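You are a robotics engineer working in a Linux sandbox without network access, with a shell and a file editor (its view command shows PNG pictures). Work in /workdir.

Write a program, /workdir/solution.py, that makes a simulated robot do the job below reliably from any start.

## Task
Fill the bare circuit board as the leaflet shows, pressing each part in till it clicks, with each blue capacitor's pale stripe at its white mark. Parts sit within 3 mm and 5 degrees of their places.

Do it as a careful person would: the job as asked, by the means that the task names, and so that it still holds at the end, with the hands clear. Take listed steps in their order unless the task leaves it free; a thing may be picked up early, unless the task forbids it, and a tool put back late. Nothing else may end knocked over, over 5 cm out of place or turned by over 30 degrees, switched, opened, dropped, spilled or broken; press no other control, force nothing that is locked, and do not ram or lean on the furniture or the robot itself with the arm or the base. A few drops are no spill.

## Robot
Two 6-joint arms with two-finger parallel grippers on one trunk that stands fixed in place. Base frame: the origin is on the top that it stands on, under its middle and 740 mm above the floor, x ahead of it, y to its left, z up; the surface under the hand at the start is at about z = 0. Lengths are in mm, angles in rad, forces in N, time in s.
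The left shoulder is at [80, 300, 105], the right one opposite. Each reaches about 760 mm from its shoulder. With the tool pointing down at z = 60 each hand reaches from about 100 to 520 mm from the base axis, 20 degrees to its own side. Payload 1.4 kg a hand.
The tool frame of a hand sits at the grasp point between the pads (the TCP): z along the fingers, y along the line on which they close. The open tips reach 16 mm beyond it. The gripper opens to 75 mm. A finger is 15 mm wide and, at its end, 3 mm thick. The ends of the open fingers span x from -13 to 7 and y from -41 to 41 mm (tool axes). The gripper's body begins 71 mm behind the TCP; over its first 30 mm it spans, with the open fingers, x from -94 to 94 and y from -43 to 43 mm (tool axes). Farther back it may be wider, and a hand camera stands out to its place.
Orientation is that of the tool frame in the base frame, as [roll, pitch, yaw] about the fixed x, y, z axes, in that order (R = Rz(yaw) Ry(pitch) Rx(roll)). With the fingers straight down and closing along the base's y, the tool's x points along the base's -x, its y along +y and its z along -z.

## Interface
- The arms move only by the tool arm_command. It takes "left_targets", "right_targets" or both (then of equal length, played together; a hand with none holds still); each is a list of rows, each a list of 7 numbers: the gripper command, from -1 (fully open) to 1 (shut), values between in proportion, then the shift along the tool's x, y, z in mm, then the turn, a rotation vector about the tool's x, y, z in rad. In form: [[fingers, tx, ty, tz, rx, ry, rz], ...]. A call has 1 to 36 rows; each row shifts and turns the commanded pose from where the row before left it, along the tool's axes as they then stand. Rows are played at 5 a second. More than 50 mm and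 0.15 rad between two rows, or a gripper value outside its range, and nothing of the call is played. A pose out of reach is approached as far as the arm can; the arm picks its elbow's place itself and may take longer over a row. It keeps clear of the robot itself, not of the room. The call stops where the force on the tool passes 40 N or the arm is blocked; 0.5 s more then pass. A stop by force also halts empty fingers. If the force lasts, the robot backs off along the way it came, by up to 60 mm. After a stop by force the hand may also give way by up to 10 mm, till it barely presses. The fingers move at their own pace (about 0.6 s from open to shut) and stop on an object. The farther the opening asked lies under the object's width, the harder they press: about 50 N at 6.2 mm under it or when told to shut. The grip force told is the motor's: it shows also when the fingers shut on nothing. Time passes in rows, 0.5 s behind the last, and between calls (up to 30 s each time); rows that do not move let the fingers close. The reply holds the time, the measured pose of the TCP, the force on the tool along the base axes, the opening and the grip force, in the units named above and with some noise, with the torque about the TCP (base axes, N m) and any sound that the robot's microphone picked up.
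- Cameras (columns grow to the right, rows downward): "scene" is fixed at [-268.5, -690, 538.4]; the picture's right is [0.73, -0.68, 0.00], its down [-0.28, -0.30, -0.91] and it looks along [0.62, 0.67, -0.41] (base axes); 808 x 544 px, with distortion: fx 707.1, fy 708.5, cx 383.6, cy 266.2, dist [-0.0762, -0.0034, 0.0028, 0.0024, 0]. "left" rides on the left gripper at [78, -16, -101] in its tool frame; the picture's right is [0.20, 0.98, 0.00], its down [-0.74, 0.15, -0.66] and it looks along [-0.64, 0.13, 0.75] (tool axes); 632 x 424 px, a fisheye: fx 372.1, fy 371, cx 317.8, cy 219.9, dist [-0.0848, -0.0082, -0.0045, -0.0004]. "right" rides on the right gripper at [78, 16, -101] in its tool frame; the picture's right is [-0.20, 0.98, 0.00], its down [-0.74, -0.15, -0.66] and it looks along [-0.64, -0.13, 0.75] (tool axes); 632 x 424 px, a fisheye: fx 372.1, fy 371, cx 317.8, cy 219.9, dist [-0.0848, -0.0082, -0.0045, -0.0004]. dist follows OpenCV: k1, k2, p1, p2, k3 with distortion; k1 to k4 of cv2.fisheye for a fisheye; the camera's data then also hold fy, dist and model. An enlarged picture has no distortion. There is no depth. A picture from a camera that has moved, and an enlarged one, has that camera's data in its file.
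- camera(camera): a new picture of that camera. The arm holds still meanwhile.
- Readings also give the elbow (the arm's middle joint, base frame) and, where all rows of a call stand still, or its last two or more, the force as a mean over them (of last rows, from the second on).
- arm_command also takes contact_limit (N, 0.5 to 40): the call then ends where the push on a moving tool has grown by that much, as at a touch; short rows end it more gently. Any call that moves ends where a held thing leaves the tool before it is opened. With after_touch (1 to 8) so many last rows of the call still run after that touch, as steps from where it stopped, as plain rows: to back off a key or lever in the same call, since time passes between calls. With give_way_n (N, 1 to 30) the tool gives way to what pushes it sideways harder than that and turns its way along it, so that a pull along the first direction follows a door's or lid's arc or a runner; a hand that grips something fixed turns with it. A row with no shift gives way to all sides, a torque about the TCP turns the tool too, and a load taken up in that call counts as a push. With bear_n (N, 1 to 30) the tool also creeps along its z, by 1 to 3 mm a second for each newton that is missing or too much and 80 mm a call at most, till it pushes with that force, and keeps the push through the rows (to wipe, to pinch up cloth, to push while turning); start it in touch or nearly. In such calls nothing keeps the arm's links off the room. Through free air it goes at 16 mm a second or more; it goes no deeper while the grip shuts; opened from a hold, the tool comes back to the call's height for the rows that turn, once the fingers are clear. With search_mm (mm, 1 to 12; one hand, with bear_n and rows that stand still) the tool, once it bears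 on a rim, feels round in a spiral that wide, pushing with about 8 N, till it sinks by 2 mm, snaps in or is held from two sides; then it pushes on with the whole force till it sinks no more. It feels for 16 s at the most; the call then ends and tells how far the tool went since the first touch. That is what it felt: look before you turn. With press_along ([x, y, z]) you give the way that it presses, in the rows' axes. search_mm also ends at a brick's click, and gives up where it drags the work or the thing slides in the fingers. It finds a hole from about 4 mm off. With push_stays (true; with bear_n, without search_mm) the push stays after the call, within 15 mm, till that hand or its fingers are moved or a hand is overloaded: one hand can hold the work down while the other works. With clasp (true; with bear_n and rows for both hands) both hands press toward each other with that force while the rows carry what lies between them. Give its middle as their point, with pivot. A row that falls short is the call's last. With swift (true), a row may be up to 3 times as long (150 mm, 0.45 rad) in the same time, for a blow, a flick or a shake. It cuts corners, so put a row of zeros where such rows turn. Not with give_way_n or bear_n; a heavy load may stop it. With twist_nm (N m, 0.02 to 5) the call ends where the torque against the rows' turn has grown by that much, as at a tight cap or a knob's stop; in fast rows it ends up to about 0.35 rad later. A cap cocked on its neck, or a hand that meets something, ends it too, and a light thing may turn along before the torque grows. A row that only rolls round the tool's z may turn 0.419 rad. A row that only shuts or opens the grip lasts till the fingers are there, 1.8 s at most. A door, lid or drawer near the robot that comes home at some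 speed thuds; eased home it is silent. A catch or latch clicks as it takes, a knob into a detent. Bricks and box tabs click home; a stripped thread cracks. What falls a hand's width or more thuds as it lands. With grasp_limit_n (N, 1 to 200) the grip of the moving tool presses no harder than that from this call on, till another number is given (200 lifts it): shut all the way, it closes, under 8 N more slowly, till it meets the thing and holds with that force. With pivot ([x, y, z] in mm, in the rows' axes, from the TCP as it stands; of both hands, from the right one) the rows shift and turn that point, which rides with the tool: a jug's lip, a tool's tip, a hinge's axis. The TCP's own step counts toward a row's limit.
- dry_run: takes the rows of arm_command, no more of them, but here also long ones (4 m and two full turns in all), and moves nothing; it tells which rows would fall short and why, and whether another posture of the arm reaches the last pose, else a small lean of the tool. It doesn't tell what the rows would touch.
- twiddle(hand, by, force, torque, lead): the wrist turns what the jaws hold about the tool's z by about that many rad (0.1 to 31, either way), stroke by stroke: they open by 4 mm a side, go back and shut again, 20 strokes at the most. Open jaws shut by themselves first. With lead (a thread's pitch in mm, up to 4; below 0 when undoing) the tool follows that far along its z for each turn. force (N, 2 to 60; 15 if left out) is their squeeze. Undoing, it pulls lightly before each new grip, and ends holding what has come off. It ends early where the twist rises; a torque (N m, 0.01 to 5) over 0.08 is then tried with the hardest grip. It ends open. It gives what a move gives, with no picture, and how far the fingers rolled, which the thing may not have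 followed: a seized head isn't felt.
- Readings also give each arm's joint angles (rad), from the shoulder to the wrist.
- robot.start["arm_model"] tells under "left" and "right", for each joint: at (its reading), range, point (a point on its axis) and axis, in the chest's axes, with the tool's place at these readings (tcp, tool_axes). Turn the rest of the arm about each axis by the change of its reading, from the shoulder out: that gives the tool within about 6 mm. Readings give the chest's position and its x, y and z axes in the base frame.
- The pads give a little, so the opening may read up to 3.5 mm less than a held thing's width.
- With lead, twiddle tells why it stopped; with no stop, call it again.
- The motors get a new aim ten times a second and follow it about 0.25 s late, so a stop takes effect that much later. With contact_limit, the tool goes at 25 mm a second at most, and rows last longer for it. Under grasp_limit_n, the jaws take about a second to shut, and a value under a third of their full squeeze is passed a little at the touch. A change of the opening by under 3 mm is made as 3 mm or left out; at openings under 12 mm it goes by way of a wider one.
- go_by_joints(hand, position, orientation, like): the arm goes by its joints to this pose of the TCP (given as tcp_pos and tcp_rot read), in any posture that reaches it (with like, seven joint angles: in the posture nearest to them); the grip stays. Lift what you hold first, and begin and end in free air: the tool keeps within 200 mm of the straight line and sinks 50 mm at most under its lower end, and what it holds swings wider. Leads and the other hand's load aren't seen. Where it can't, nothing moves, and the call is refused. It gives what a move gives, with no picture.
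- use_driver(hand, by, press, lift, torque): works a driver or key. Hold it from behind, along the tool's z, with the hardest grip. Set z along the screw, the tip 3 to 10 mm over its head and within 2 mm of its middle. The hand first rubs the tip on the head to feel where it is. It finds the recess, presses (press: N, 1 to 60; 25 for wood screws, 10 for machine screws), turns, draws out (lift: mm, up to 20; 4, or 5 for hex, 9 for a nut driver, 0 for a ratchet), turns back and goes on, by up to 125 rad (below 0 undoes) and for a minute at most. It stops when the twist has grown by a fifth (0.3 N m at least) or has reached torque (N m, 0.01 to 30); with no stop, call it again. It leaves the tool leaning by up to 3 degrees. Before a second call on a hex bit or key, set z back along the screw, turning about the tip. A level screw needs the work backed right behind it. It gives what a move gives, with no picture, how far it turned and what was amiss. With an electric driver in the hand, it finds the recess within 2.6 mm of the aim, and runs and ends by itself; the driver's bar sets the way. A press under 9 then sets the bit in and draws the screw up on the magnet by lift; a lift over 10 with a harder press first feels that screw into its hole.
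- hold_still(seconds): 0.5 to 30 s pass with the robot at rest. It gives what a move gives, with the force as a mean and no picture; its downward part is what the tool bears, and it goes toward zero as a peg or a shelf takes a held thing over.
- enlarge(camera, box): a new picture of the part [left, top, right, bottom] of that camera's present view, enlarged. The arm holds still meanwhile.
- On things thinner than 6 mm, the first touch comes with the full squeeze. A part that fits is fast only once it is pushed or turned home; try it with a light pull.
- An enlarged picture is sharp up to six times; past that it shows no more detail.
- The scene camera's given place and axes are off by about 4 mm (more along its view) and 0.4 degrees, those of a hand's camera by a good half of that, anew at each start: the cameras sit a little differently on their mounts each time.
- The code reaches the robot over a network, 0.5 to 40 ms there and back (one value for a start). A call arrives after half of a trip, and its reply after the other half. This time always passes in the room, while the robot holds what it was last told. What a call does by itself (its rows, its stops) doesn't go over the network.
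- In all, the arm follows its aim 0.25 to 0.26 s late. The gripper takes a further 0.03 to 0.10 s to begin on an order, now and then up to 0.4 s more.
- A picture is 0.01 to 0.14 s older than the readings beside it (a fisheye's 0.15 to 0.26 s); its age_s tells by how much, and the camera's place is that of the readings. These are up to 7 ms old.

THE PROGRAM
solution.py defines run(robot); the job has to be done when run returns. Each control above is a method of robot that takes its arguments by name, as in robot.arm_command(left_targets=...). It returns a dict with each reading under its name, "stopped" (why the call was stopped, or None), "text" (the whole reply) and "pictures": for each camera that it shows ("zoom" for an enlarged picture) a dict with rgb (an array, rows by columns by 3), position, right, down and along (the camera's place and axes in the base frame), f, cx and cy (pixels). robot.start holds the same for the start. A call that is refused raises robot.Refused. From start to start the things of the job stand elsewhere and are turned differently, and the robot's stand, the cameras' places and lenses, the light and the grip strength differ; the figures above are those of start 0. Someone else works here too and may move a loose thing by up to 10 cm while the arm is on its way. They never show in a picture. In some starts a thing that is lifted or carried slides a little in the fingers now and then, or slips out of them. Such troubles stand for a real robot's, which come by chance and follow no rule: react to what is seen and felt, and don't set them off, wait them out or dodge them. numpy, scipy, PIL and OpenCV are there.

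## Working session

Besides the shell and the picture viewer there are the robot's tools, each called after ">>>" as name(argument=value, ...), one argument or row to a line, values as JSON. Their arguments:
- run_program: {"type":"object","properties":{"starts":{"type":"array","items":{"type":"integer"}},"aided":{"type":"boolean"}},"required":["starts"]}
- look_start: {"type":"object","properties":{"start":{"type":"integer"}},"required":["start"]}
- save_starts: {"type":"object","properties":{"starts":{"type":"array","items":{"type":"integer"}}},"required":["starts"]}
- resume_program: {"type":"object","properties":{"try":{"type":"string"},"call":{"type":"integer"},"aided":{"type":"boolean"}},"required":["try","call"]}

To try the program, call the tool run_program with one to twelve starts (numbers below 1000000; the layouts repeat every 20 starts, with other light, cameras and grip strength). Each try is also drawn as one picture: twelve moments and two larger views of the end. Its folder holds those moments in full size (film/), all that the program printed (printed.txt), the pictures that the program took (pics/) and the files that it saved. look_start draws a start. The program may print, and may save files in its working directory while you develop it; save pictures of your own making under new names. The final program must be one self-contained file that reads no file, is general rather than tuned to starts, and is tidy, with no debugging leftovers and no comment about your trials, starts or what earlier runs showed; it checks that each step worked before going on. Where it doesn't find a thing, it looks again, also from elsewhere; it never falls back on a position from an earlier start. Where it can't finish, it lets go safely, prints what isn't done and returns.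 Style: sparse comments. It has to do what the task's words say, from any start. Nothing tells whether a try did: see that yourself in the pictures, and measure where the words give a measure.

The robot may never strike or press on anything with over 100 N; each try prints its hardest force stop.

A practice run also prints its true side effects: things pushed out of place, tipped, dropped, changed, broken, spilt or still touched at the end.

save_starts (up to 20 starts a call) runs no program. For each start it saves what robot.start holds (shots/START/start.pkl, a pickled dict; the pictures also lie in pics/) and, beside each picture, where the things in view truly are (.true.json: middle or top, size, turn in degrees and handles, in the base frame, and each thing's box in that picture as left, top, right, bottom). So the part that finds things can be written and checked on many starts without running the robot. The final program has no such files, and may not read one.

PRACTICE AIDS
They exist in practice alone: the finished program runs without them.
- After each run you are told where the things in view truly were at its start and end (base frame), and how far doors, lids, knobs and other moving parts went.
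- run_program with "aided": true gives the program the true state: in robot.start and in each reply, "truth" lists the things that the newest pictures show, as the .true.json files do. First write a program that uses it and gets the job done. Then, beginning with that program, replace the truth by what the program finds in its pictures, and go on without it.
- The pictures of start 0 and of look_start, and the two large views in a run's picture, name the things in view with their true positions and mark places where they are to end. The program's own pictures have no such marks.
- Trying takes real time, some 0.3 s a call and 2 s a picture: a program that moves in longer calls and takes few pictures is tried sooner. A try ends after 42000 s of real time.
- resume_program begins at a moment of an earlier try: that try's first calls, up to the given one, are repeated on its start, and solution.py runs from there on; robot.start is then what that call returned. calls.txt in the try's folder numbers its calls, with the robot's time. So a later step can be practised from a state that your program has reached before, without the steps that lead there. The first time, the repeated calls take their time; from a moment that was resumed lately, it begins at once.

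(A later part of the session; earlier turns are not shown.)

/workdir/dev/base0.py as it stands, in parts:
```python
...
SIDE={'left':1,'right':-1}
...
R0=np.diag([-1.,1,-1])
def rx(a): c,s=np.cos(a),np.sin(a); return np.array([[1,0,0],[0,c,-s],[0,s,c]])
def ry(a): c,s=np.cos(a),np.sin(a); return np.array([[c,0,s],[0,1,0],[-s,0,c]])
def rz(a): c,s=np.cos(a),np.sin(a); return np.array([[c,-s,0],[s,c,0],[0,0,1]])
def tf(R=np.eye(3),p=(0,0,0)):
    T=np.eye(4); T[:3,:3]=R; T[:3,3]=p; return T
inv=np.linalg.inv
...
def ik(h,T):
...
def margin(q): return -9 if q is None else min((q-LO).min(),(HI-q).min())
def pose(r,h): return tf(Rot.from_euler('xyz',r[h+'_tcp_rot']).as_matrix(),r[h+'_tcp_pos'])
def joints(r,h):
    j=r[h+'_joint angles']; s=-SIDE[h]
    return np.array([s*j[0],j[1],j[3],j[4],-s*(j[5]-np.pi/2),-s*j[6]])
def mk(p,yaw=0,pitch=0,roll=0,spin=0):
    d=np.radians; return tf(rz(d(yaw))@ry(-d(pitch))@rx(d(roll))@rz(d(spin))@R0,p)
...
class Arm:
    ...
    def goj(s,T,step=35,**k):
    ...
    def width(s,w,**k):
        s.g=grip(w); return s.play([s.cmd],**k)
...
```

View /workdir/a.png

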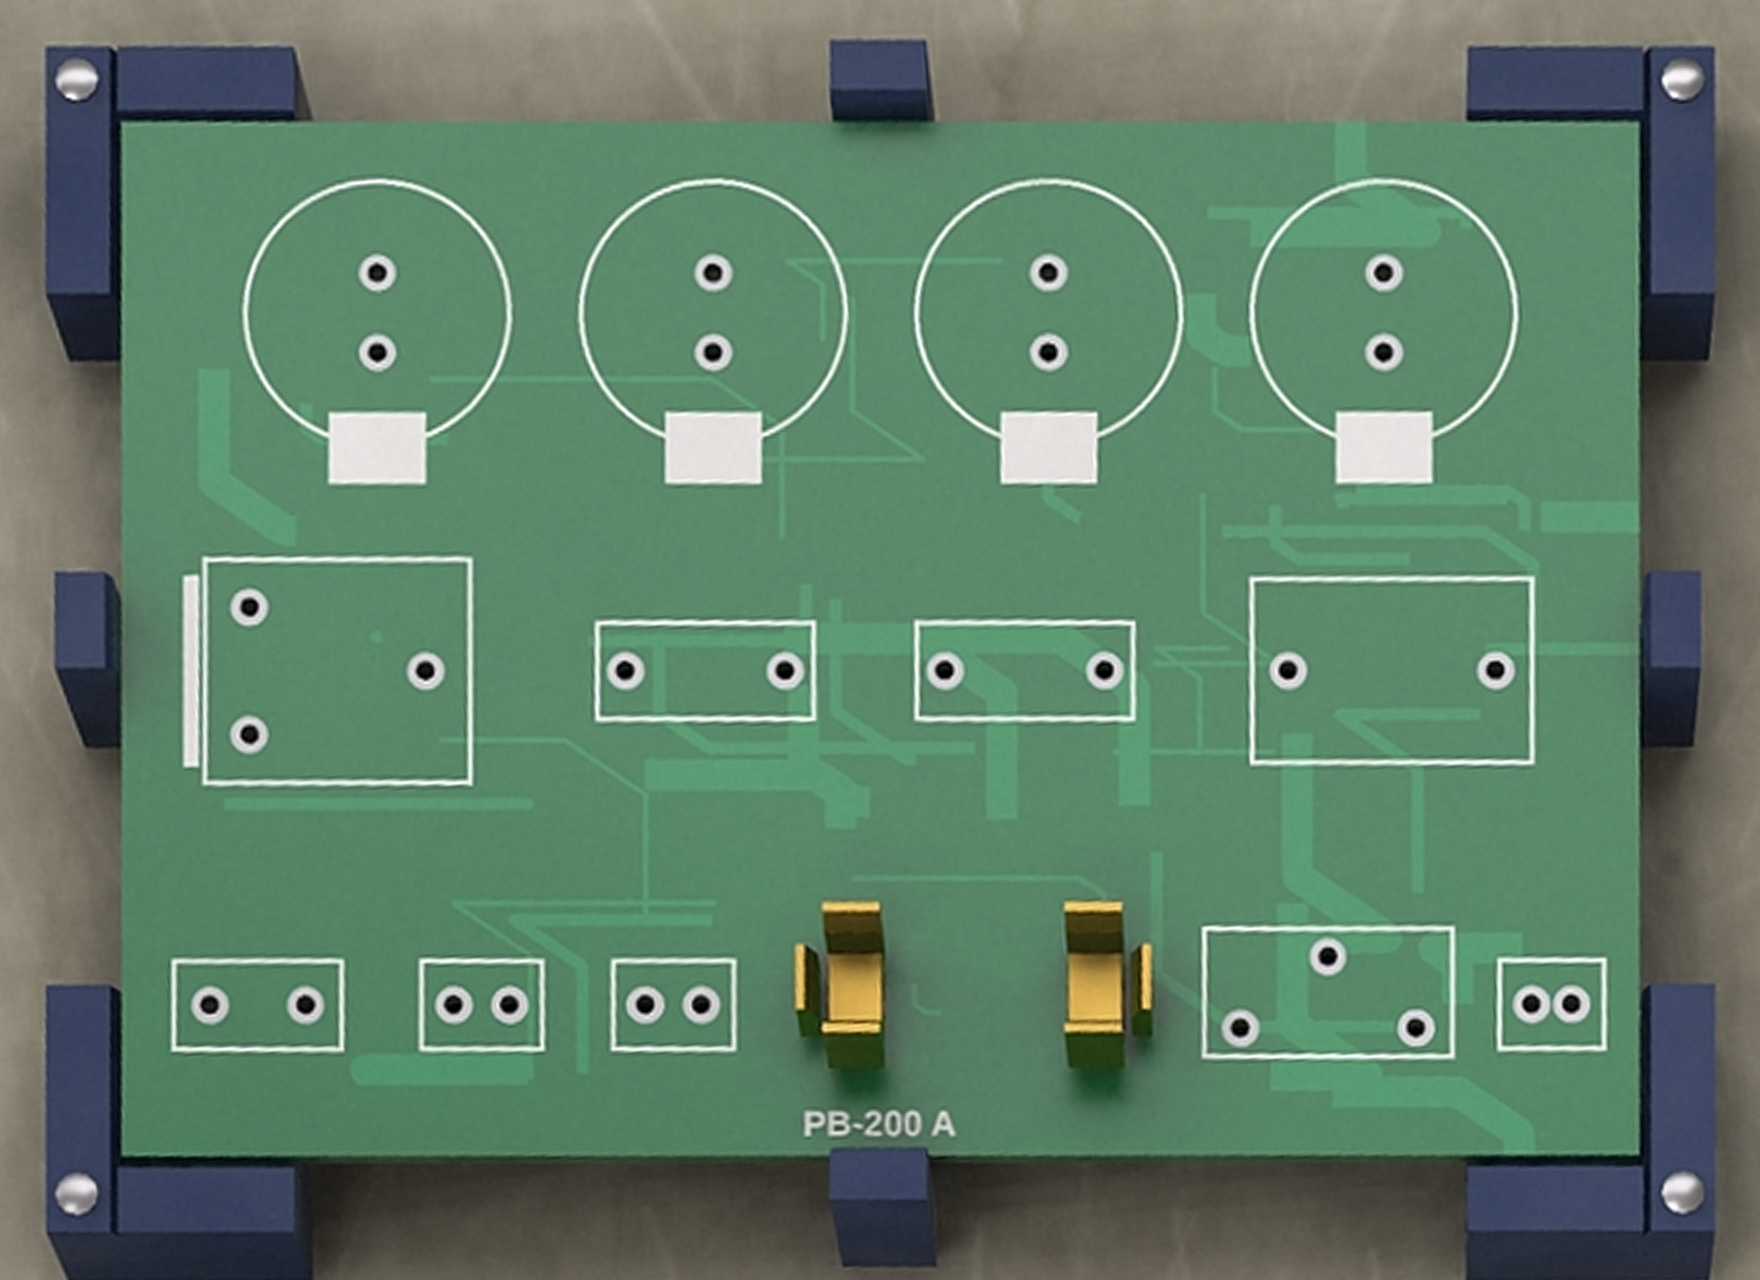

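```bash
cd /workdir
cat > dev/cam0.py <<'E'
from scipy import ndimage as ni
from scipy.optimize import least_squares
class View:
    def __init__(s,p):
        s.rgb=p['rgb']; s.f=p['f']; s.fy=p.get('fy',p['f']); s.cx=p['cx']; s.cy=p['cy']; s.model=p.get('model'); s.d=p.get('dist')
        R=np.array([p['right'],p['down'],p['along']]).T; u,_,v=np.linalg.svd(R); s.T0=tf(u@v,p['position']); s.T=s.T0.copy()
    def proj(s,P,T=None):
        T=s.T if T is None else T
        c=(np.asarray(P,float)-T[:3,3])@T[:3,:3]; x,y,z=c[...,0],c[...,1],c[...,2]
        if s.model=='fisheye':
            r=np.hypot(x,y)+1e-9; t=np.minimum(np.arctan2(r,z),1.35); t2=t*t; d=s.d; k=t*(1+t2*(d[0]+t2*(d[1]+t2*(d[2]+t2*d[3]))))/r; x,y=x*k,y*k
        else:
            z=np.maximum(z,1e-3); x,y=x/z,y/z
            if s.model=='radial':
                d=s.d; r=np.minimum(x*x+y*y,1.5); k=1+r*(d[0]+r*(d[1]+r*d[4])); x,y=x*k+2*d[2]*x*y+d[3]*(r+2*x*x),y*k+d[2]*(r+2*y*y)+2*d[3]*x*y
        return np.stack([x*s.f+s.cx,y*s.fy+s.cy],-1)
def se3(v): return tf(Rot.from_rotvec(v[3:]).as_matrix(),v[:3])
def log6(T): return np.r_[T[:3,3],Rot.from_matrix(T[:3,:3]).as_rotvec()]
HOLES=[(x,y) for x in(46,36) for y in(63,21,-21,-63)]+[(4,79),(-12,79),(-4,57),(-4,32),(-4,12),(-4,-8),(-4,-28),(-4,-51),(-4,-77),(-46,84),(-46,72),(-46,53.5),(-46,46.5),(-46,29.5),(-46,22.5),(-40,-56),(-49,-45),(-49,-67),(-46,-81.5),(-46,-86.5)]
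RECTS=[(-4,68,28.5,33.5),(-4,22,12.3,27.3),(-4,-18,12.3,27.3),(-4,-64,23.3,35.3),(-46,78,11.3,21.3),(-46,50,11.3,15.3),(-46,26,11.3,15.3),(-44.5,-56,16.3,31.3),(-46,-84,11.3,13.3)]
def template(S):
    K=16; im=np.zeros((130*K,190*K),np.uint8); P=lambda x,y:(int(round(((95-y)*K-.5)*8)),int(round(((65-x)*K-.5)*8)))
    for y in(63,21,-21,-63):
        cv2.circle(im,P(41,y),int(16.65*K*8),255,11,shift=3); cv2.rectangle(im,P(28.5,y+6),P(19.5,y-6),255,-1,shift=3)
    for x,y,a,b in RECTS: cv2.rectangle(im,P(x+a/2,y+b/2),P(x-a/2,y-b/2),255,11,shift=3)
    cv2.rectangle(im,P(8,87.3),P(-16,85.3),255,-1,shift=3)
    im=im.astype(np.float32)/255
    for x,y in HOLES: cv2.circle(im,P(x,y),int(2.25*K*8),.8,-1,shift=3)
    for x,y in HOLES: cv2.circle(im,P(x,y),int(1.15*K*8),-.4,-1,shift=3)
    return cv2.resize(im,(int(190*S),int(130*S)),interpolation=cv2.INTER_AREA)
def ortho(v,B,S,m):
    xs=65+m-(np.arange(int((130+2*m)*S))+.5)/S; ys=95+m-(np.arange(int((190+2*m)*S))+.5)/S
    X,Y=np.meshgrid(xs,ys,indexing='ij'); P=np.stack([X,Y,0*X],-1)@B[:3,:3].T+B[:3,3]; uv=v.proj(P).astype(np.float32)
    return cv2.remap(v.rgb[...,0].astype(np.float32),uv[...,0],uv[...,1],cv2.INTER_LINEAR)
def hp(a,s0,s1): return cv2.GaussianBlur(a,(0,0),s0)-cv2.GaussianBlur(a,(0,0),s1)
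MARKS=[(41,y) for y in(63,21,-21,-63)]+[(24,y) for y in(63,21,-21,-63)]+[(4,79),(-12,79),(-4,57),(-4,32),(-4,12),(-4,-8),(-4,-28),(-4,-51),(-4,-77),(-46,78),(-46,50),(-46,26),(-44,-48),(-44,-64),(-46,-84)]
def register(v,B):
    o=hp(ortho(v,B,1,50),1.2,5); t=hp(template(1),1.2,5); best=(-1,)
    for a in range(-8,9,2):
      for sc in(.94,1,1.06):
        c=cv2.matchTemplate(o,cv2.warpAffine(t,cv2.getRotationMatrix2D((94.5,64.5),a,sc),(190,130)),cv2.TM_CCORR_NORMED); _,m,_,l=cv2.minMaxLoc(c)
        if m>best[0]: best=(m,a,sc,l)
    m,a,sc,l=best; P=np.array([(x,y,0) for x,y in MARKS],float); W=P@B[:3,:3].T+B[:3,3]
    Q=(sc*P@rz(np.radians(a)).T+[50-l[1],50-l[0],0])@B[:3,:3].T+B[:3,3]; uv=v.proj(Q); ok=np.ones(len(P),bool)
    for S,R,bl in((2,7,.8),(3,3,.6),(4,1.5,.5),(4,1.5,.5),(0,0,0)):
        T=v.T; r=least_squares(lambda x:np.r_[(v.proj(W[ok],T@se3(x))-uv[ok]).ravel(),x[:3]/100],np.zeros(6),loss='cauchy',f_scale=1. if S==3 else .4,x_scale=[1,1,1,.01,.01,.01]); v.T=T@se3(r.x)
        if not S: break
        o=hp(ortho(v,B,S,20),bl*S,3*S); t=hp(np.pad(template(S),20*S),bl*S*1.2,3*S); Q=P.copy()
        for i,(x,y) in enumerate(MARKS):
            r0,c0=int((85-x)*S),int((115-y)*S); h=9*S; k=int(R*S)
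            c=cv2.matchTemplate(o[r0-h-k:r0+h+k,c0-h-k:c0+h+k],t[r0-h:r0+h,c0-h:c0+h],cv2.TM_CCOEFF_NORMED); _,m,_,(j,l)=cv2.minMaxLoc(c)
            ok[i]=m>.6 and 0<j<2*k and 0<l<2*k
            if ok[i]:
                dj=(c[l,j-1]-c[l,j+1])/2/(c[l,j-1]-2*m+c[l,j+1]); dl=(c[l-1,j]-c[l+1,j])/2/(c[l-1,j]-2*m+c[l+1,j]); Q[i,:2]-=np.array([l+dl-k,j+dj-k])/S
        uv=v.proj(Q@B[:3,:3].T+B[:3,3])
        if ok.sum()<5: return None
    e=np.linalg.norm(v.proj(W)-uv,axis=1); ok&=e<1
    return W[ok],uv[ok],np.sqrt((e[ok]**2).mean())
E
cat > dev/t.py <<'E'
exec(open('dev/base0.py').read()); exec(open('dev/cam0.py').read())
L=pickle.load(open('runs/006_start8/log.pkl','rb')); B=tf(p=(403,30,33)); out=[]
for i,l in enumerate(L):
    if l['tag']=='finger': continue
    v=View(l['pic']); r=register(v,B)
    if r is None: print(i,'fail'); continue
    h=l['h']; T=pose(l['r'],h); C=inv(T)@v.T0; d=log6(inv(T)@v.T@inv(C))
    print(i,h,len(r[0]),round(r[2],2),d[:3],np.degrees(d[3:]),C[:3,3])
    out.append((l,v,r))
pickle.dump([(dict(h=l['h'],tag=l['tag'],r=l['r'],cmd=l['cmd'],pic={**l['pic'],'rgb':None}),v.T,r) for l,v,r in out],open('cal8.pkl','wb'))
E
python3 dev/t.py
```

```text
0 right 18 0.13 [-0.96 -2.86 -1.46] [ 0.56 -0.3  -2.4 ] [  77.91   16.5  -100.28]
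1 right 23 0.15 [-1.04 -1.13 -0.91] [ 0.23 -0.28 -2.53] [  78.52   16.12 -100.13]
2 right 23 0.11 [ 2.43  1.28 -0.48] [ 0.16 -0.56 -3.  ] [  78.13   16.08 -100.18]
3 right 22 0.19 [ 0.99  1.94 -1.76] [ 0.09 -0.55 -2.87] [  78.23   16.16 -100.34]
4 right 22 0.15 [-1.92 -1.24 -1.54] [ 0.38 -0.42 -2.79] [  78.13   16.26 -100.16]
5 right 16 0.23 [-0.46 -0.68 -2.04] [ 0.26 -0.38 -2.74] [  77.96   16.24 -100.18]
6 right 23 0.13 [ 4.18  1.28 -1.15] [-0.08 -0.34 -2.62] [  77.88   16.61 -100.21]
7 right 21 0.21 [ 3.92 -0.4  -0.56] [-0.03 -0.48 -2.93] [  78.4    16.06 -100.41]
8 right 23 0.13 [-1.17 -2.32 -0.39] [ 0.39 -0.3  -2.43] [  78.38   16.04 -100.34]
9 right 19 0.2 [0.9  0.24 0.02] [ 0.05 -0.6  -2.89] [  78.26   16.27 -100.52]
10 right 21 0.16 [-0.56  0.24 -2.23] [ 0.2  -0.29 -2.6 ] [  78.04   16.25 -100.32]
11 right 22 0.14 [-1.85  1.58 -1.25] [ 0.08 -0.34 -2.72] [  78.16   16.11 -100.31]
12 right 22 0.18 [ 3.64 -0.39 -0.89] [-0.29 -0.42 -2.91] [  78.32   16.41 -100.3 ]
13 right 19 0.17 [ 2.02 -1.87 -0.5 ] [ 0.   -0.55 -2.64] [  78.05   16.07 -100.56]
14 right 23 0.1 [ 1.44  0.02 -0.71] [ 0.19 -0.51 -2.9 ] [  78.25   16.26 -100.02]
15 right 21 0.17 [-1.57  0.57 -0.92] [ 0.11 -0.28 -2.41] [  77.88   16.07 -100.06]
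16 right 22 0.14 [-2.21  0.72 -0.93] [ 0.15 -0.37 -2.64] [  78.19   15.99 -100.32]
17 right 22 0.14 [-2.76 -2.16 -1.  ] [ 0.32 -0.34 -2.78] [  78.11   16.26 -100.26]
18 right 21 0.18 [ 2.59  1.02 -0.44] [ 0.09 -0.4  -2.73] [  78.12   16.05 -100.25]
19 right 22 0.17 [ 1.18 -1.   -0.03] [ 0.13 -0.42 -2.44] [  78.12   16.23 -100.53]
20 right 22 0.17 [ 1.38 -0.86  0.  ] [ 0.17 -0.38 -2.42] [  78.07   15.99 -100.07]
21 right 22 0.16 [ 1.31 -0.64 -0.31] [ 0.11 -0.4  -2.47] [  78.24   16.22 -100.13]
22 right 22 0.17 [ 1.29 -0.66 -0.15] [ 0.14 -0.4  -2.49] [  78.41   16.44 -100.46]
23 right 22 0.17 [ 1.93 -0.28 -0.18] [ 0.11 -0.4  -2.54] [  77.96   16.21 -100.38]
24 right 22 0.17 [ 2.14  0.28 -0.26] [ 0.16 -0.4  -2.62] [  78.05   16.19 -100.32]
25 right 21 0.17 [ 1.44 -0.42 -0.18] [ 0.09 -0.38 -2.46] [  78.29   16.4  -100.33]
26 right 21 0.18 [ 1.72 -0.53 -0.35] [ 0.11 -0.37 -2.51] [  77.91   16.44 -100.14]
27 right 22 0.16 [ 1.07 -1.08 -0.25] [ 0.18 -0.41 -2.43] [  78.25   16.45 -100.05]
28 right 22 0.18 [ 1.78 -0.12 -0.28] [ 0.17 -0.41 -2.59] [  78.24   16.28 -100.05]
29 right 21 0.19 [ 1.66 -0.27 -0.21] [ 0.13 -0.4  -2.47] [  77.96   16.13 -100.3 ]
30 left 22 0.22 [ 0.23 -1.27 -2.44] [-0.64 -2.41  3.96] [  78.33  -16.47 -100.31]
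31 left 18 0.21 [-2.01 -1.65 -3.74] [-1.07 -2.15  3.98] [  78.12  -16.43 -100.45]
32 left 15 0.16 [-6.09  4.82 -2.28] [-2.47  0.44  3.84] [ 78.38 -16.32 -99.93]
33 left 17 0.18 [ 2.22  0.98 -0.  ] [-0.19 -2.29  4.55] [  78.17  -16.23 -100.2 ]
34 left 19 0.17 [-7.27 -2.12 -4.81] [-2.09 -1.19  2.59] [  78.11  -16.52 -100.68]
35 left 16 0.18 [ 6.99  0.67 -8.48] [ 1.82 -0.89  3.11] [  78.43  -16.44 -100.58]
36 left 17 0.16 [ 6.17  0.12 -2.25] [ 0.89 -1.82  4.4 ] [  78.3   -16.68 -100.24]
37 left 20 0.15 [-3.61 -3.94 -2.81] [-1.32 -2.1   3.2 ] [  78.21  -16.73 -100.6 ]
38 left 15 0.16 [-7.73 -1.86 -3.34] [-2.15 -1.23  3.19] [  78.07  -16.52 -100.45]
39 left 22 0.13 [ 2.25 -4.17 -7.06] [-0.13 -1.99  2.21] [  78.01  -16.33 -100.43]
40 left 15 0.15 [-4.52  4.73 -0.24] [-1.67  0.92  4.88] [  78.11  -16.7  -100.32]
41 left 15 0.3 [-4.28  3.15 -2.26] [-2.24 -0.3   4.38] [  78.2   -16.81 -100.16]
42 left 13 0.21 [-8.85  3.85 -3.65] [-2.24 -0.13  3.25] [  78.16  -16.48 -100.08]
43 left 20 0.19 [ 4.4   2.27 -0.88] [ 0.52 -1.85  4.84] [  78.39  -16.43 -100.5 ]
44 left 21 0.2 [ 5.26  1.71 -2.65] [ 1.49 -1.67  4.04] [  78.4   -16.59 -100.44]
45 left 21 0.14 [-5.67 -2.01  1.23] [-1.86 -1.77  3.49] [  78.51  -17.13 -100.13]
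46 left 20 0.19 [-0.16 -4.05 -6.58] [-0.16 -2.43  3.31] [  78.03  -16.56 -100.11]
47 left 21 0.17 [ 6.18 -0.95 -1.17] [ 0.93 -2.09  4.03] [  78.1   -16.3  -100.14]
```

```bash
cd /workdir; cat > dev/t.py <<'E'
exec(open('dev/base0.py').read()); exec(open('dev/cam0.py').read())
D=pickle.load(open('cal8.pkl','rb'))
def frames(h,q,geo=None):
    offs=[(59.9,300*SIDE[h],105.),(20,0,0),(0,0,264),(245,0,60),(0,0,-74),(0,0,0)]
    Rs=[rz(q[0]),ry(q[1]),ry(q[2]-np.pi/2),ry(q[3]-np.pi/2),rx(q[4]),rz(q[5])]; T=np.eye(4); F=[]
    for i in range(6):
        T=T@tf(p=offs[i])
        if geo is not None: T=T@se3(geo[i])
        T=T@tf(Rs[i]); F.append(T)
    return F,T@tf(R0)@tf(p=(44,0,166.3))
AX=[2,1,1,1,0,2]
def grav(h,q):
    F,T=frames(h,q); m=[0,1.47,.98,.47,.4,.9]; c=[(0,0,0),(0,0,130),(120,0,55),(0,0,-55),(0,0,0),(-5,0,-70)]
    P=[f[:3,:3]@x+f[:3,3] for f,x in zip(F,c)]
    return np.array([sum(np.cross(P[k]-F[j][:3,3],[0,0,-9.81e-3*m[k]])@F[j][:3,AX[j]] for k in range(j,6)) for j in range(6)])
for h in SIDE:
    d=[x for x in D if x[0]['h']==h]
    Cs=np.array([log6(inv(pose(l['r'],h))@View(l['pic']).T0) for l,_,_ in d]); C=se3(Cs.mean(0)); print(h,Cs.mean(0).round(4).tolist(),Cs.std(0))
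    qs=[ik(h,pose(l['r'],h)) for l,_,_ in d]; G=[grav(h,q) for q in qs]; E=[q-ik(h,l['cmd']) for q,(l,_,_) in zip(qs,d)]
    print('dq',np.abs([q-joints(l['r'],h) for q,(l,_,_) in zip(qs,d)]).max(0)*1000)
    for name,use in (('off+cam',[0,1]),('+base',[0,1,2]),('+grav',[0,1,2,3]),('grav nobase',[0,1,3]),('+geo',[0,1,2,3,4])):
        def res(x,full=False):
            o,cam,base,k,geo=x[:6],x[6:12],x[12:18],x[18:24],x[24:].reshape(6,6)
            out=[]
            for q,g,(l,Tc,_) in zip(qs,G,d):
                T=se3(base*(2 in use))@frames(h,q+o+k*g*(3 in use),geo*(4 in use))[1]
                e=log6(inv(T)@Tc@inv(C@se3(cam))); out.append(e*[1,1,1,150,150,150])
            if full: return np.array(out)
            return np.r_[np.ravel(out),.3*x/np.r_[[.05]*6,[3]*3,[.005]*3,[3]*3,[.01]*3,[.02]*6,([1]*3+[.005]*3)*6]]
        r=least_squares(res,np.zeros(60),x_scale='jac'); e=res(r.x,True); x=r.x
        print(name,'rms',np.sqrt((e**2).mean(0)),'\n  off',np.degrees(x[:6]),'cam',x[6:9],np.degrees(x[9:12]),'base',x[12:15],np.degrees(x[15:18]),'k',x[18:24]*1000)
        if name=='+grav': print(e[16:30] if h=='right' else '')
E
python3 dev/t.py
```

```text
left [78.2233, -16.5372, -100.319, -0.5991, -0.4891, 1.3027] [0.15 0.21 0.2  0.   0.   0.  ]
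dq [2.19 1.71 3.83 2.62 2.34 2.06]
off+cam rms [1.27 1.18 1.36 1.01 1.2  0.56] 
  off [-1.33 -1.13  2.24 -3.23  0.82 -2.48] cam [ 0.24  3.26 -4.57] [-0.28  0.38  0.36] base [0. 0. 0.] [0. 0. 0.] k [0. 0. 0. 0. 0. 0.]
+base rms [0.53 0.6  0.44 0.32 0.24 0.34] 
  off [-0.87  0.44  0.33 -2.44  0.13 -3.1 ] cam [ 1.46  1.26 -2.33] [-0.17  0.21  0.19] base [-3.66 -0.9  -3.  ] [ 0.24 -0.85  0.64] k [0. 0. 0. 0. 0. 0.]
+grav rms [0.51 0.58 0.32 0.26 0.21 0.33] 
  off [-0.58  0.28  1.52 -2.4   0.08 -3.12] cam [ 1.53  1.01 -2.04] [-0.19  0.22  0.19] base [-2.54 -2.66 -2.49] [-0.13 -1.37  0.38] k [ 0.    0.7  -2.51  4.27 14.03 29.62]

grav nobase rms [1.09 0.92 1.17 1.04 1.27 0.57] 
  off [-1.35 -1.42  5.15 -3.34  0.78 -2.48] cam [ 0.4   3.47 -4.63] [-0.29  0.44  0.39] base [ 0. -0. -0.] [0. 0. 0.] k [-0.    0.57 -7.86  0.91  1.04 34.62]
+geo rms [0.44 0.45 0.29 0.22 0.19 0.28] 
  off [-0.74  0.79  0.93 -2.43 -0.18 -3.12] cam [ 1.53  1.   -1.98] [-0.2   0.2   0.18] base [-2.36 -3.06 -0.7 ] [-0.12 -1.27  0.31] k [ 0.    0.54 -1.51  5.39 16.25 19.17]
right [78.1478, 16.2263, -100.2648, -0.5132, -0.6329, 1.6892] [0.17 0.16 0.15 0.   0.   0.  ]
dq [1.27 2.08 2.27 2.88 2.09 1.78]
off+cam rms [0.83 0.96 0.51 0.36 0.45 0.52] 
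  off [ 0.31  0.1   0.22 -0.34 -0.06  2.33] cam [ 0.06  0.06 -2.29] [-0.4  -0.06 -0.07] base [0. 0. 0.] [0. 0. 0.] k [0. 0. 0. 0. 0. 0.]
+base rms [0.66 0.52 0.34 0.24 0.2  0.36] 
  off [-0.14 -0.09 -0.15 -0.35  0.64  2.78] cam [-0.06  0.61 -3.23] [-0.31 -0.04 -0.07] base [-1.49  0.56 -4.75] [-0.77 -0.08 -0.27] k [0. 0. 0. 0. 0. 0.]
+grav rms [0.58 0.52 0.24 0.18 0.19 0.35] 
  off [-0.31 -0.57  0.58 -0.45  0.67  2.77] cam [-0.23  0.49 -3.05] [-0.34 -0.03 -0.06] base [-0.83  1.78 -4.78] [-0.61 -0.3  -0.11] k [ 0.    0.76 -1.21  5.88  2.09 16.27]
[[-0.76  0.62 -0.51 -0.23  0.14 -0.41]
 [-1.18 -0.07 -0.15 -0.   -0.22 -0.38]
 [ 0.75  1.21 -0.2  -0.09 -0.04 -0.56]
 [-0.45 -0.96  0.03  0.29  0.09  0.39]
 [-0.34 -0.67  0.46  0.05  0.09  0.25]
 [-0.46 -0.47  0.    0.03 -0.18  0.32]
 [-0.14 -0.37 -0.1   0.17  0.01  0.35]
 [ 0.07 -0.12 -0.    0.01  0.08  0.24]
 [ 0.33  0.47 -0.04  0.22  0.05 -0.17]
 [-0.14 -0.13 -0.04  0.16  0.02  0.32]
 [-0.19 -0.13 -0.    0.03  0.07  0.3 ]
 [-0.52 -0.82  0.2   0.37 -0.04  0.44]
 [ 0.05  0.18  0.1   0.16 -0.18 -0.06]
 [-0.21  0.03  0.07 -0.03  0.08  0.12]]
grav nobase rms [0.78 0.94 0.31 0.28 0.48 0.5 ] 
  off [ 0.31 -0.48  0.52 -0.42 -0.05  2.32] cam [ 0.09 -0.55 -1.27] [-0.35 -0.06 -0.08] base [0. 0. 0.] [-0.  0. -0.] k [ 0.    0.76 -0.97  7.05  7.94  3.12]
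+geo rms [0.56 0.48 0.2  0.14 0.17 0.32] 
  off [-0.01 -0.56  0.54 -0.61  0.57  2.72] cam [-0.21 -0.1  -2.61] [-0.35 -0.03 -0.06] base [-1.17  1.7  -2.69] [-0.28 -0.26 -0.16] k [-0.    0.83 -1.02  5.79  4.72  2.51]
```

```bash
cd /workdir
cat > dev/e3.py <<'E'
def run(robot):
    a=Arm(robot,'right'); log=[]
    sc=View(robot.start['pictures']['scene'])
    P=np.array([430,-470,230.]); v=P-sc.T[:3,3]; v/=np.linalg.norm(v)
    z=np.array([1,-.35,0]); z-=v*(z@v); z/=np.linalg.norm(z); n=np.cross(v,z)
    def shot(tag,half,c):
        u=sc.proj((a.T@[*c,1])[:3]); box=[int(u[0]-half*1.3),int(u[1]-half),int(u[0]+half*1.3),int(u[1]+half)]
        box=[max(box[0],0),max(box[1],0),min(box[2],808),min(box[3],544)]
        log.append(dict(tag=tag,T=a.T,w=a.r['right_width'],pic=robot.enlarge(camera='scene',box=box)['pictures']['zoom']))
    a.goj(mk([380,-400,200],-10,40))
    for tag,x in (('side',n),('front',v),('side2',-n)):
        T=tf(np.array([x,np.cross(z,x),z]).T,P); print(tag,ik('right',T)); a.goj(T); a.width(20)
        shot(tag,90,(0,0,-80)); shot(tag,45,(-15,0,-35))
        if tag=='front': a.width(75); shot(tag+'75',70,(0,0,-60))
    pickle.dump(log,open('log.pkl','wb'))
E
cat dev/base0.py dev/cam0.py dev/e3.py > solution.py
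```

```text
(no output)
```

>>> run_program(
  starts=[8],
  aided=true,
)

```text
start 8: the program crashed; ended at 2 s after 1 calls; force stops 0; side effects: none; picture: runs/007_start8/film.png
truly, at the start (base frame, mm): cartridge fuse middle [546.0, -221.0, 20.0], turned -33.0 degrees; red header middle [198.0, 16.0, 5.0], turned 26.0 degrees; film capacitor middle [429.0, 227.0, 21.0], turned -171.0 degrees; film capacitor middle [362.0, -254.0, 21.0], turned 6.0 degrees; power relay middle [193.0, 215.0, 14.0], turned 78.0 degrees; cement resistor middle [193.0, 126.0, 5.0], turned 1.0 degrees; cement resistor middle [522.0, 125.0, 20.0], turned -4.0 degrees; finned rectifier middle [395.0, -286.0, 14.0], turned 10.0 degrees; ring choke middle [472.0, -285.0, 17.0], turned -47.0 degrees; electrolytic capacitor middle [543.0, 281.0, 31.0], turned 28.0 degrees; electrolytic capacitor middle [488.0, 190.0, 45.0], turned -90.0 degrees; electrolytic capacitor middle [502.0, -168.0, 30.0], turned -63.0 degrees; electrolytic capacitor middle [528.0, -299.0, 15.0], turned -102.0 degrees; bare board middle [403.0, 30.0, 38.0], turned -90.0 degrees; board kit pallet middle [493.0, 30.0, 20.0], turned -90.0 degrees; leaflet middle [664.0, 30.0, 148.0], turned -90.0 degrees
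truly, at the end (base frame, mm): cartridge fuse middle [546.0, -221.0, 20.0], turned -33.0 degrees; red header middle [198.0, 16.0, 5.0], turned 26.0 degrees; film capacitor middle [429.0, 227.0, 21.0], turned -171.0 degrees; film capacitor middle [362.0, -254.0, 21.0], turned 6.0 degrees; power relay middle [193.0, 215.0, 14.0], turned 78.0 degrees; cement resistor middle [193.0, 126.0, 5.0], turned 1.0 degrees; cement resistor middle [522.0, 125.0, 20.0], turned -4.0 degrees; finned rectifier middle [395.0, -286.0, 14.0], turned 10.0 degrees; ring choke middle [472.0, -285.0, 17.0], turned -47.0 degrees; electrolytic capacitor middle [543.0, 281.0, 31.0], turned 28.0 degrees; electrolytic capacitor middle [488.0, 190.0, 45.0], turned -90.0 degrees; electrolytic capacitor middle [502.0, -168.0, 30.0], turned -63.0 degrees; electrolytic capacitor middle [528.0, -299.0, 15.0], turned -102.0 degrees; bare board middle [403.0, 30.0, 38.0], turned -90.0 degrees; board kit pallet middle [493.0, 30.0, 20.0], turned -90.0 degrees; leaflet middle [664.0, 30.0, 148.0], turned -90.0 degrees
side [-0.43  0.53  2.64 -2.18  0.25  1.78]
Traceback (most recent call last):
  File "solution.py", line 139, in run
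    T=tf(np.array([x,np.cross(z,x),z]).T,P); print(tag,ik('right',T)); a.goj(T); a.width(20)
                                                                       ~~~~~^^^
  File "solution.py", line 54, in goj
    a,b=ik(s.h,s.cmd),ik(s.h,T); assert margin(b)>0,(b,T)
                                        ^^^^^^^^^^^
AssertionError: (array([-0.43,  0.53,  2.64, -2.18,  0.25,  1.78]), array([[  -0.31,    0.45,    0.84,  430.  ],
       [  -0.9 ,   -0.42,   -0.11, -470.  ],
       [   0.3 ,   -0.79,    0.54,  230.  ],
       [   0.  ,    0.  ,    0.  ,    1.  ]]))
```

```bash
cd /workdir; cat > dev/t.py <<'E'
exec(open('dev/base0.py').read()); exec(open('dev/cam0.py').read())
d=pickle.load(open('shots/8/start.pkl','rb')); sc=View(d['pictures']['scene'])
for tag in ('side','front','back'):
  best=[]
  for P in [(x,y,z) for x in(350,420,480) for y in (-520,-450,-380) for z in (200,260,320)]:
    P=np.array(P,float); v=P-sc.T[:3,3]; v/=np.linalg.norm(v); u=sc.proj(P)
    if u[0]>720 or u[1]<90: continue
    for az in range(-90,91,15):
        z=rz(np.radians(az))[:,0]; z=z-v*(z@v); z/=np.linalg.norm(z); n=np.cross(v,z)
        for sg in ((1,-1) if tag=='side' else (1,) if tag=='front' else (-1,)):
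            x=sg*(n if tag=='side' else v); T=tf(np.array([x,np.cross(z,x),z]).T,P); best.append((margin(ik('right',T)),P.tolist(),az,sg,u))
  print(tag,sorted(best,key=lambda b:-b[0])[:3])
E
python3 dev/t.py
```

```text
side [(np.float64(0.21054978110513978), [350.0, -380.0, 320.0], 15, 1, array([670.7 , 196.83])), (np.float64(0.1786273610458904), [480.0, -380.0, 320.0], 30, -1, array([662.84, 113.89])), (np.float64(0.16123289351584114), [350.0, -380.0, 320.0], -15, -1, array([670.7 , 196.83]))]
front [(np.float64(0.3241808715897798), [350.0, -380.0, 320.0], 15, 1, array([670.7 , 196.83])), (np.float64(0.3099077060692461), [350.0, -380.0, 320.0], 0, 1, array([670.7 , 196.83])), (np.float64(0.268375881422805), [420.0, -380.0, 320.0], 15, 1, array([666.46, 150.97]))]
back [(np.float64(-0.4793624678937596), [480.0, -380.0, 200.0], 60, -1, array([631.61, 156.09])), (np.float64(-0.49721440448017185), [350.0, -380.0, 200.0], 60, -1, array([636.66, 231.52])), (np.float64(-0.5254610795710175), [350.0, -380.0, 200.0], 75, -1, array([636.66, 231.52]))]
```

```bash
cd /workdir; python3 - <<'E'
s=open('dev/e3.py').read()
s=s.replace("[430,-470,230.]","[380,-380,320.]").replace("z=np.array([1,-.35,0])","z=rz(np.radians(15))[:,0]").replace("(('side',n),('front',v),('side2',-n))","(('side',n),('front',v))").replace("90,(0,0,-80)","120,(0,0,-90)").replace("45,(-15,0,-35)","55,(-15,0,-35)").replace("70,(0,0,-60)","90,(0,0,-60)")
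open('dev/e3.py','w').write(s)
E
cat dev/base0.py dev/cam0.py dev/e3.py > solution.py
```

```text
(no output)
```

>>> run_program(
  starts=[8],
  aided=true,
)

```text
start 8: the program ran to its end; ended at 13 s after 11 calls; force stops 0; side effects: none; picture: runs/008_start8/film.png
truly, at the start (base frame, mm): cartridge fuse middle [546.0, -221.0, 20.0], turned -33.0 degrees; red header middle [198.0, 16.0, 5.0], turned 26.0 degrees; film capacitor middle [429.0, 227.0, 21.0], turned -171.0 degrees; film capacitor middle [362.0, -254.0, 21.0], turned 6.0 degrees; power relay middle [193.0, 215.0, 14.0], turned 78.0 degrees; cement resistor middle [193.0, 126.0, 5.0], turned 1.0 degrees; cement resistor middle [522.0, 125.0, 20.0], turned -4.0 degrees; finned rectifier middle [395.0, -286.0, 14.0], turned 10.0 degrees; ring choke middle [472.0, -285.0, 17.0], turned -47.0 degrees; electrolytic capacitor middle [543.0, 281.0, 31.0], turned 28.0 degrees; electrolytic capacitor middle [488.0, 190.0, 45.0], turned -90.0 degrees; electrolytic capacitor middle [502.0, -168.0, 30.0], turned -63.0 degrees; electrolytic capacitor middle [528.0, -299.0, 15.0], turned -102.0 degrees; bare board middle [403.0, 30.0, 38.0], turned -90.0 degrees; board kit pallet middle [493.0, 30.0, 20.0], turned -90.0 degrees; leaflet middle [664.0, 30.0, 148.0], turned -90.0 degrees
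truly, at the end (base frame, mm): cartridge fuse middle [546.0, -221.0, 20.0], turned -33.0 degrees; red header middle [198.0, 16.0, 5.0], turned 26.0 degrees; film capacitor middle [429.0, 227.0, 21.0], turned -171.0 degrees; film capacitor middle [362.0, -254.0, 21.0], turned 6.0 degrees; power relay middle [193.0, 215.0, 14.0], turned 78.0 degrees; cement resistor middle [193.0, 126.0, 5.0], turned 1.0 degrees; cement resistor middle [522.0, 125.0, 20.0], turned -4.0 degrees; finned rectifier middle [395.0, -286.0, 14.0], turned 10.0 degrees; ring choke middle [472.0, -285.0, 17.0], turned -47.0 degrees; electrolytic capacitor middle [543.0, 281.0, 31.0], turned 28.0 degrees; electrolytic capacitor middle [488.0, 190.0, 45.0], turned -90.0 degrees; electrolytic capacitor middle [502.0, -168.0, 30.0], turned -63.0 degrees; electrolytic capacitor middle [528.0, -299.0, 15.0], turned -102.0 degrees; bare board middle [403.0, 30.0, 38.0], turned -90.0 degrees; board kit pallet middle [493.0, 30.0, 20.0], turned -90.0 degrees; leaflet middle [664.0, 30.0, 148.0], turned -90.0 degrees
side [-0.59 -0.34  2.76 -1.39  0.97  1.68]
front [-0.7  -0.44  2.58 -1.21  1.06 -0.  ]
```

```bash
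cd /workdir; cat > dev/t.py <<'E'
exec(open('dev/base0.py').read()); exec(open('dev/cam0.py').read())
import glob
L=pickle.load(open(sorted(glob.glob('runs/*/log.pkl'))[-1],'rb')); out=[]
for l in L:
    if l is L[2]: continue
    v=View(l['pic']); T=l['T']@tf(rz(np.radians(-2.7))); big=v.f<2500
    S=3 if big else 6; side=l['tag']=='side'
    a=np.arange(-125,125,1/S) if big else np.arange(-80,45,1/S)+(0 if side else 17.5); z=np.arange(-240,30,1/S) if big else np.arange(-110,25,1/S)
    Z,A=np.meshgrid(z,a,indexing='ij'); P=np.stack([A,0*A,Z] if side else [0*A,A,Z],-1)@T[:3,:3].T+T[:3,3]; uv=v.proj(P).astype(np.float32)
    im=cv2.remap(v.rgb[...,::-1].copy(),uv[...,0],uv[...,1],cv2.INTER_LINEAR); im=(255*(im/255)**.65).astype(np.uint8); st=20 if big else 10
    for g in range(-240,130,st):
        x=int((g-a[0])*S); y=int((g-z[0])*S); o=im.copy(); cv2.line(o,(x,0),(x,999),(0,255,255),1); cv2.line(o,(0,y),(999,y),(0,255,255),1); im=cv2.addWeighted(im,.7,o,.3,0)
        cv2.putText(im,str(g),(x+2,12),0,.4,(0,255,255)); cv2.putText(im,str(g),(2,y-2),0,.4,(0,255,255))
    out.append(im); print(v.f,im.shape)
cv2.imwrite('a.png',np.vstack([np.hstack([out[0],out[1]]),np.hstack([out[3],out[2]])]))
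E
python3 dev/t.py
```

```text
1347.2 (810, 750, 3)
2963.2 (810, 750, 3)
2953.9 (810, 750, 3)
1798.7 (810, 750, 3)
```

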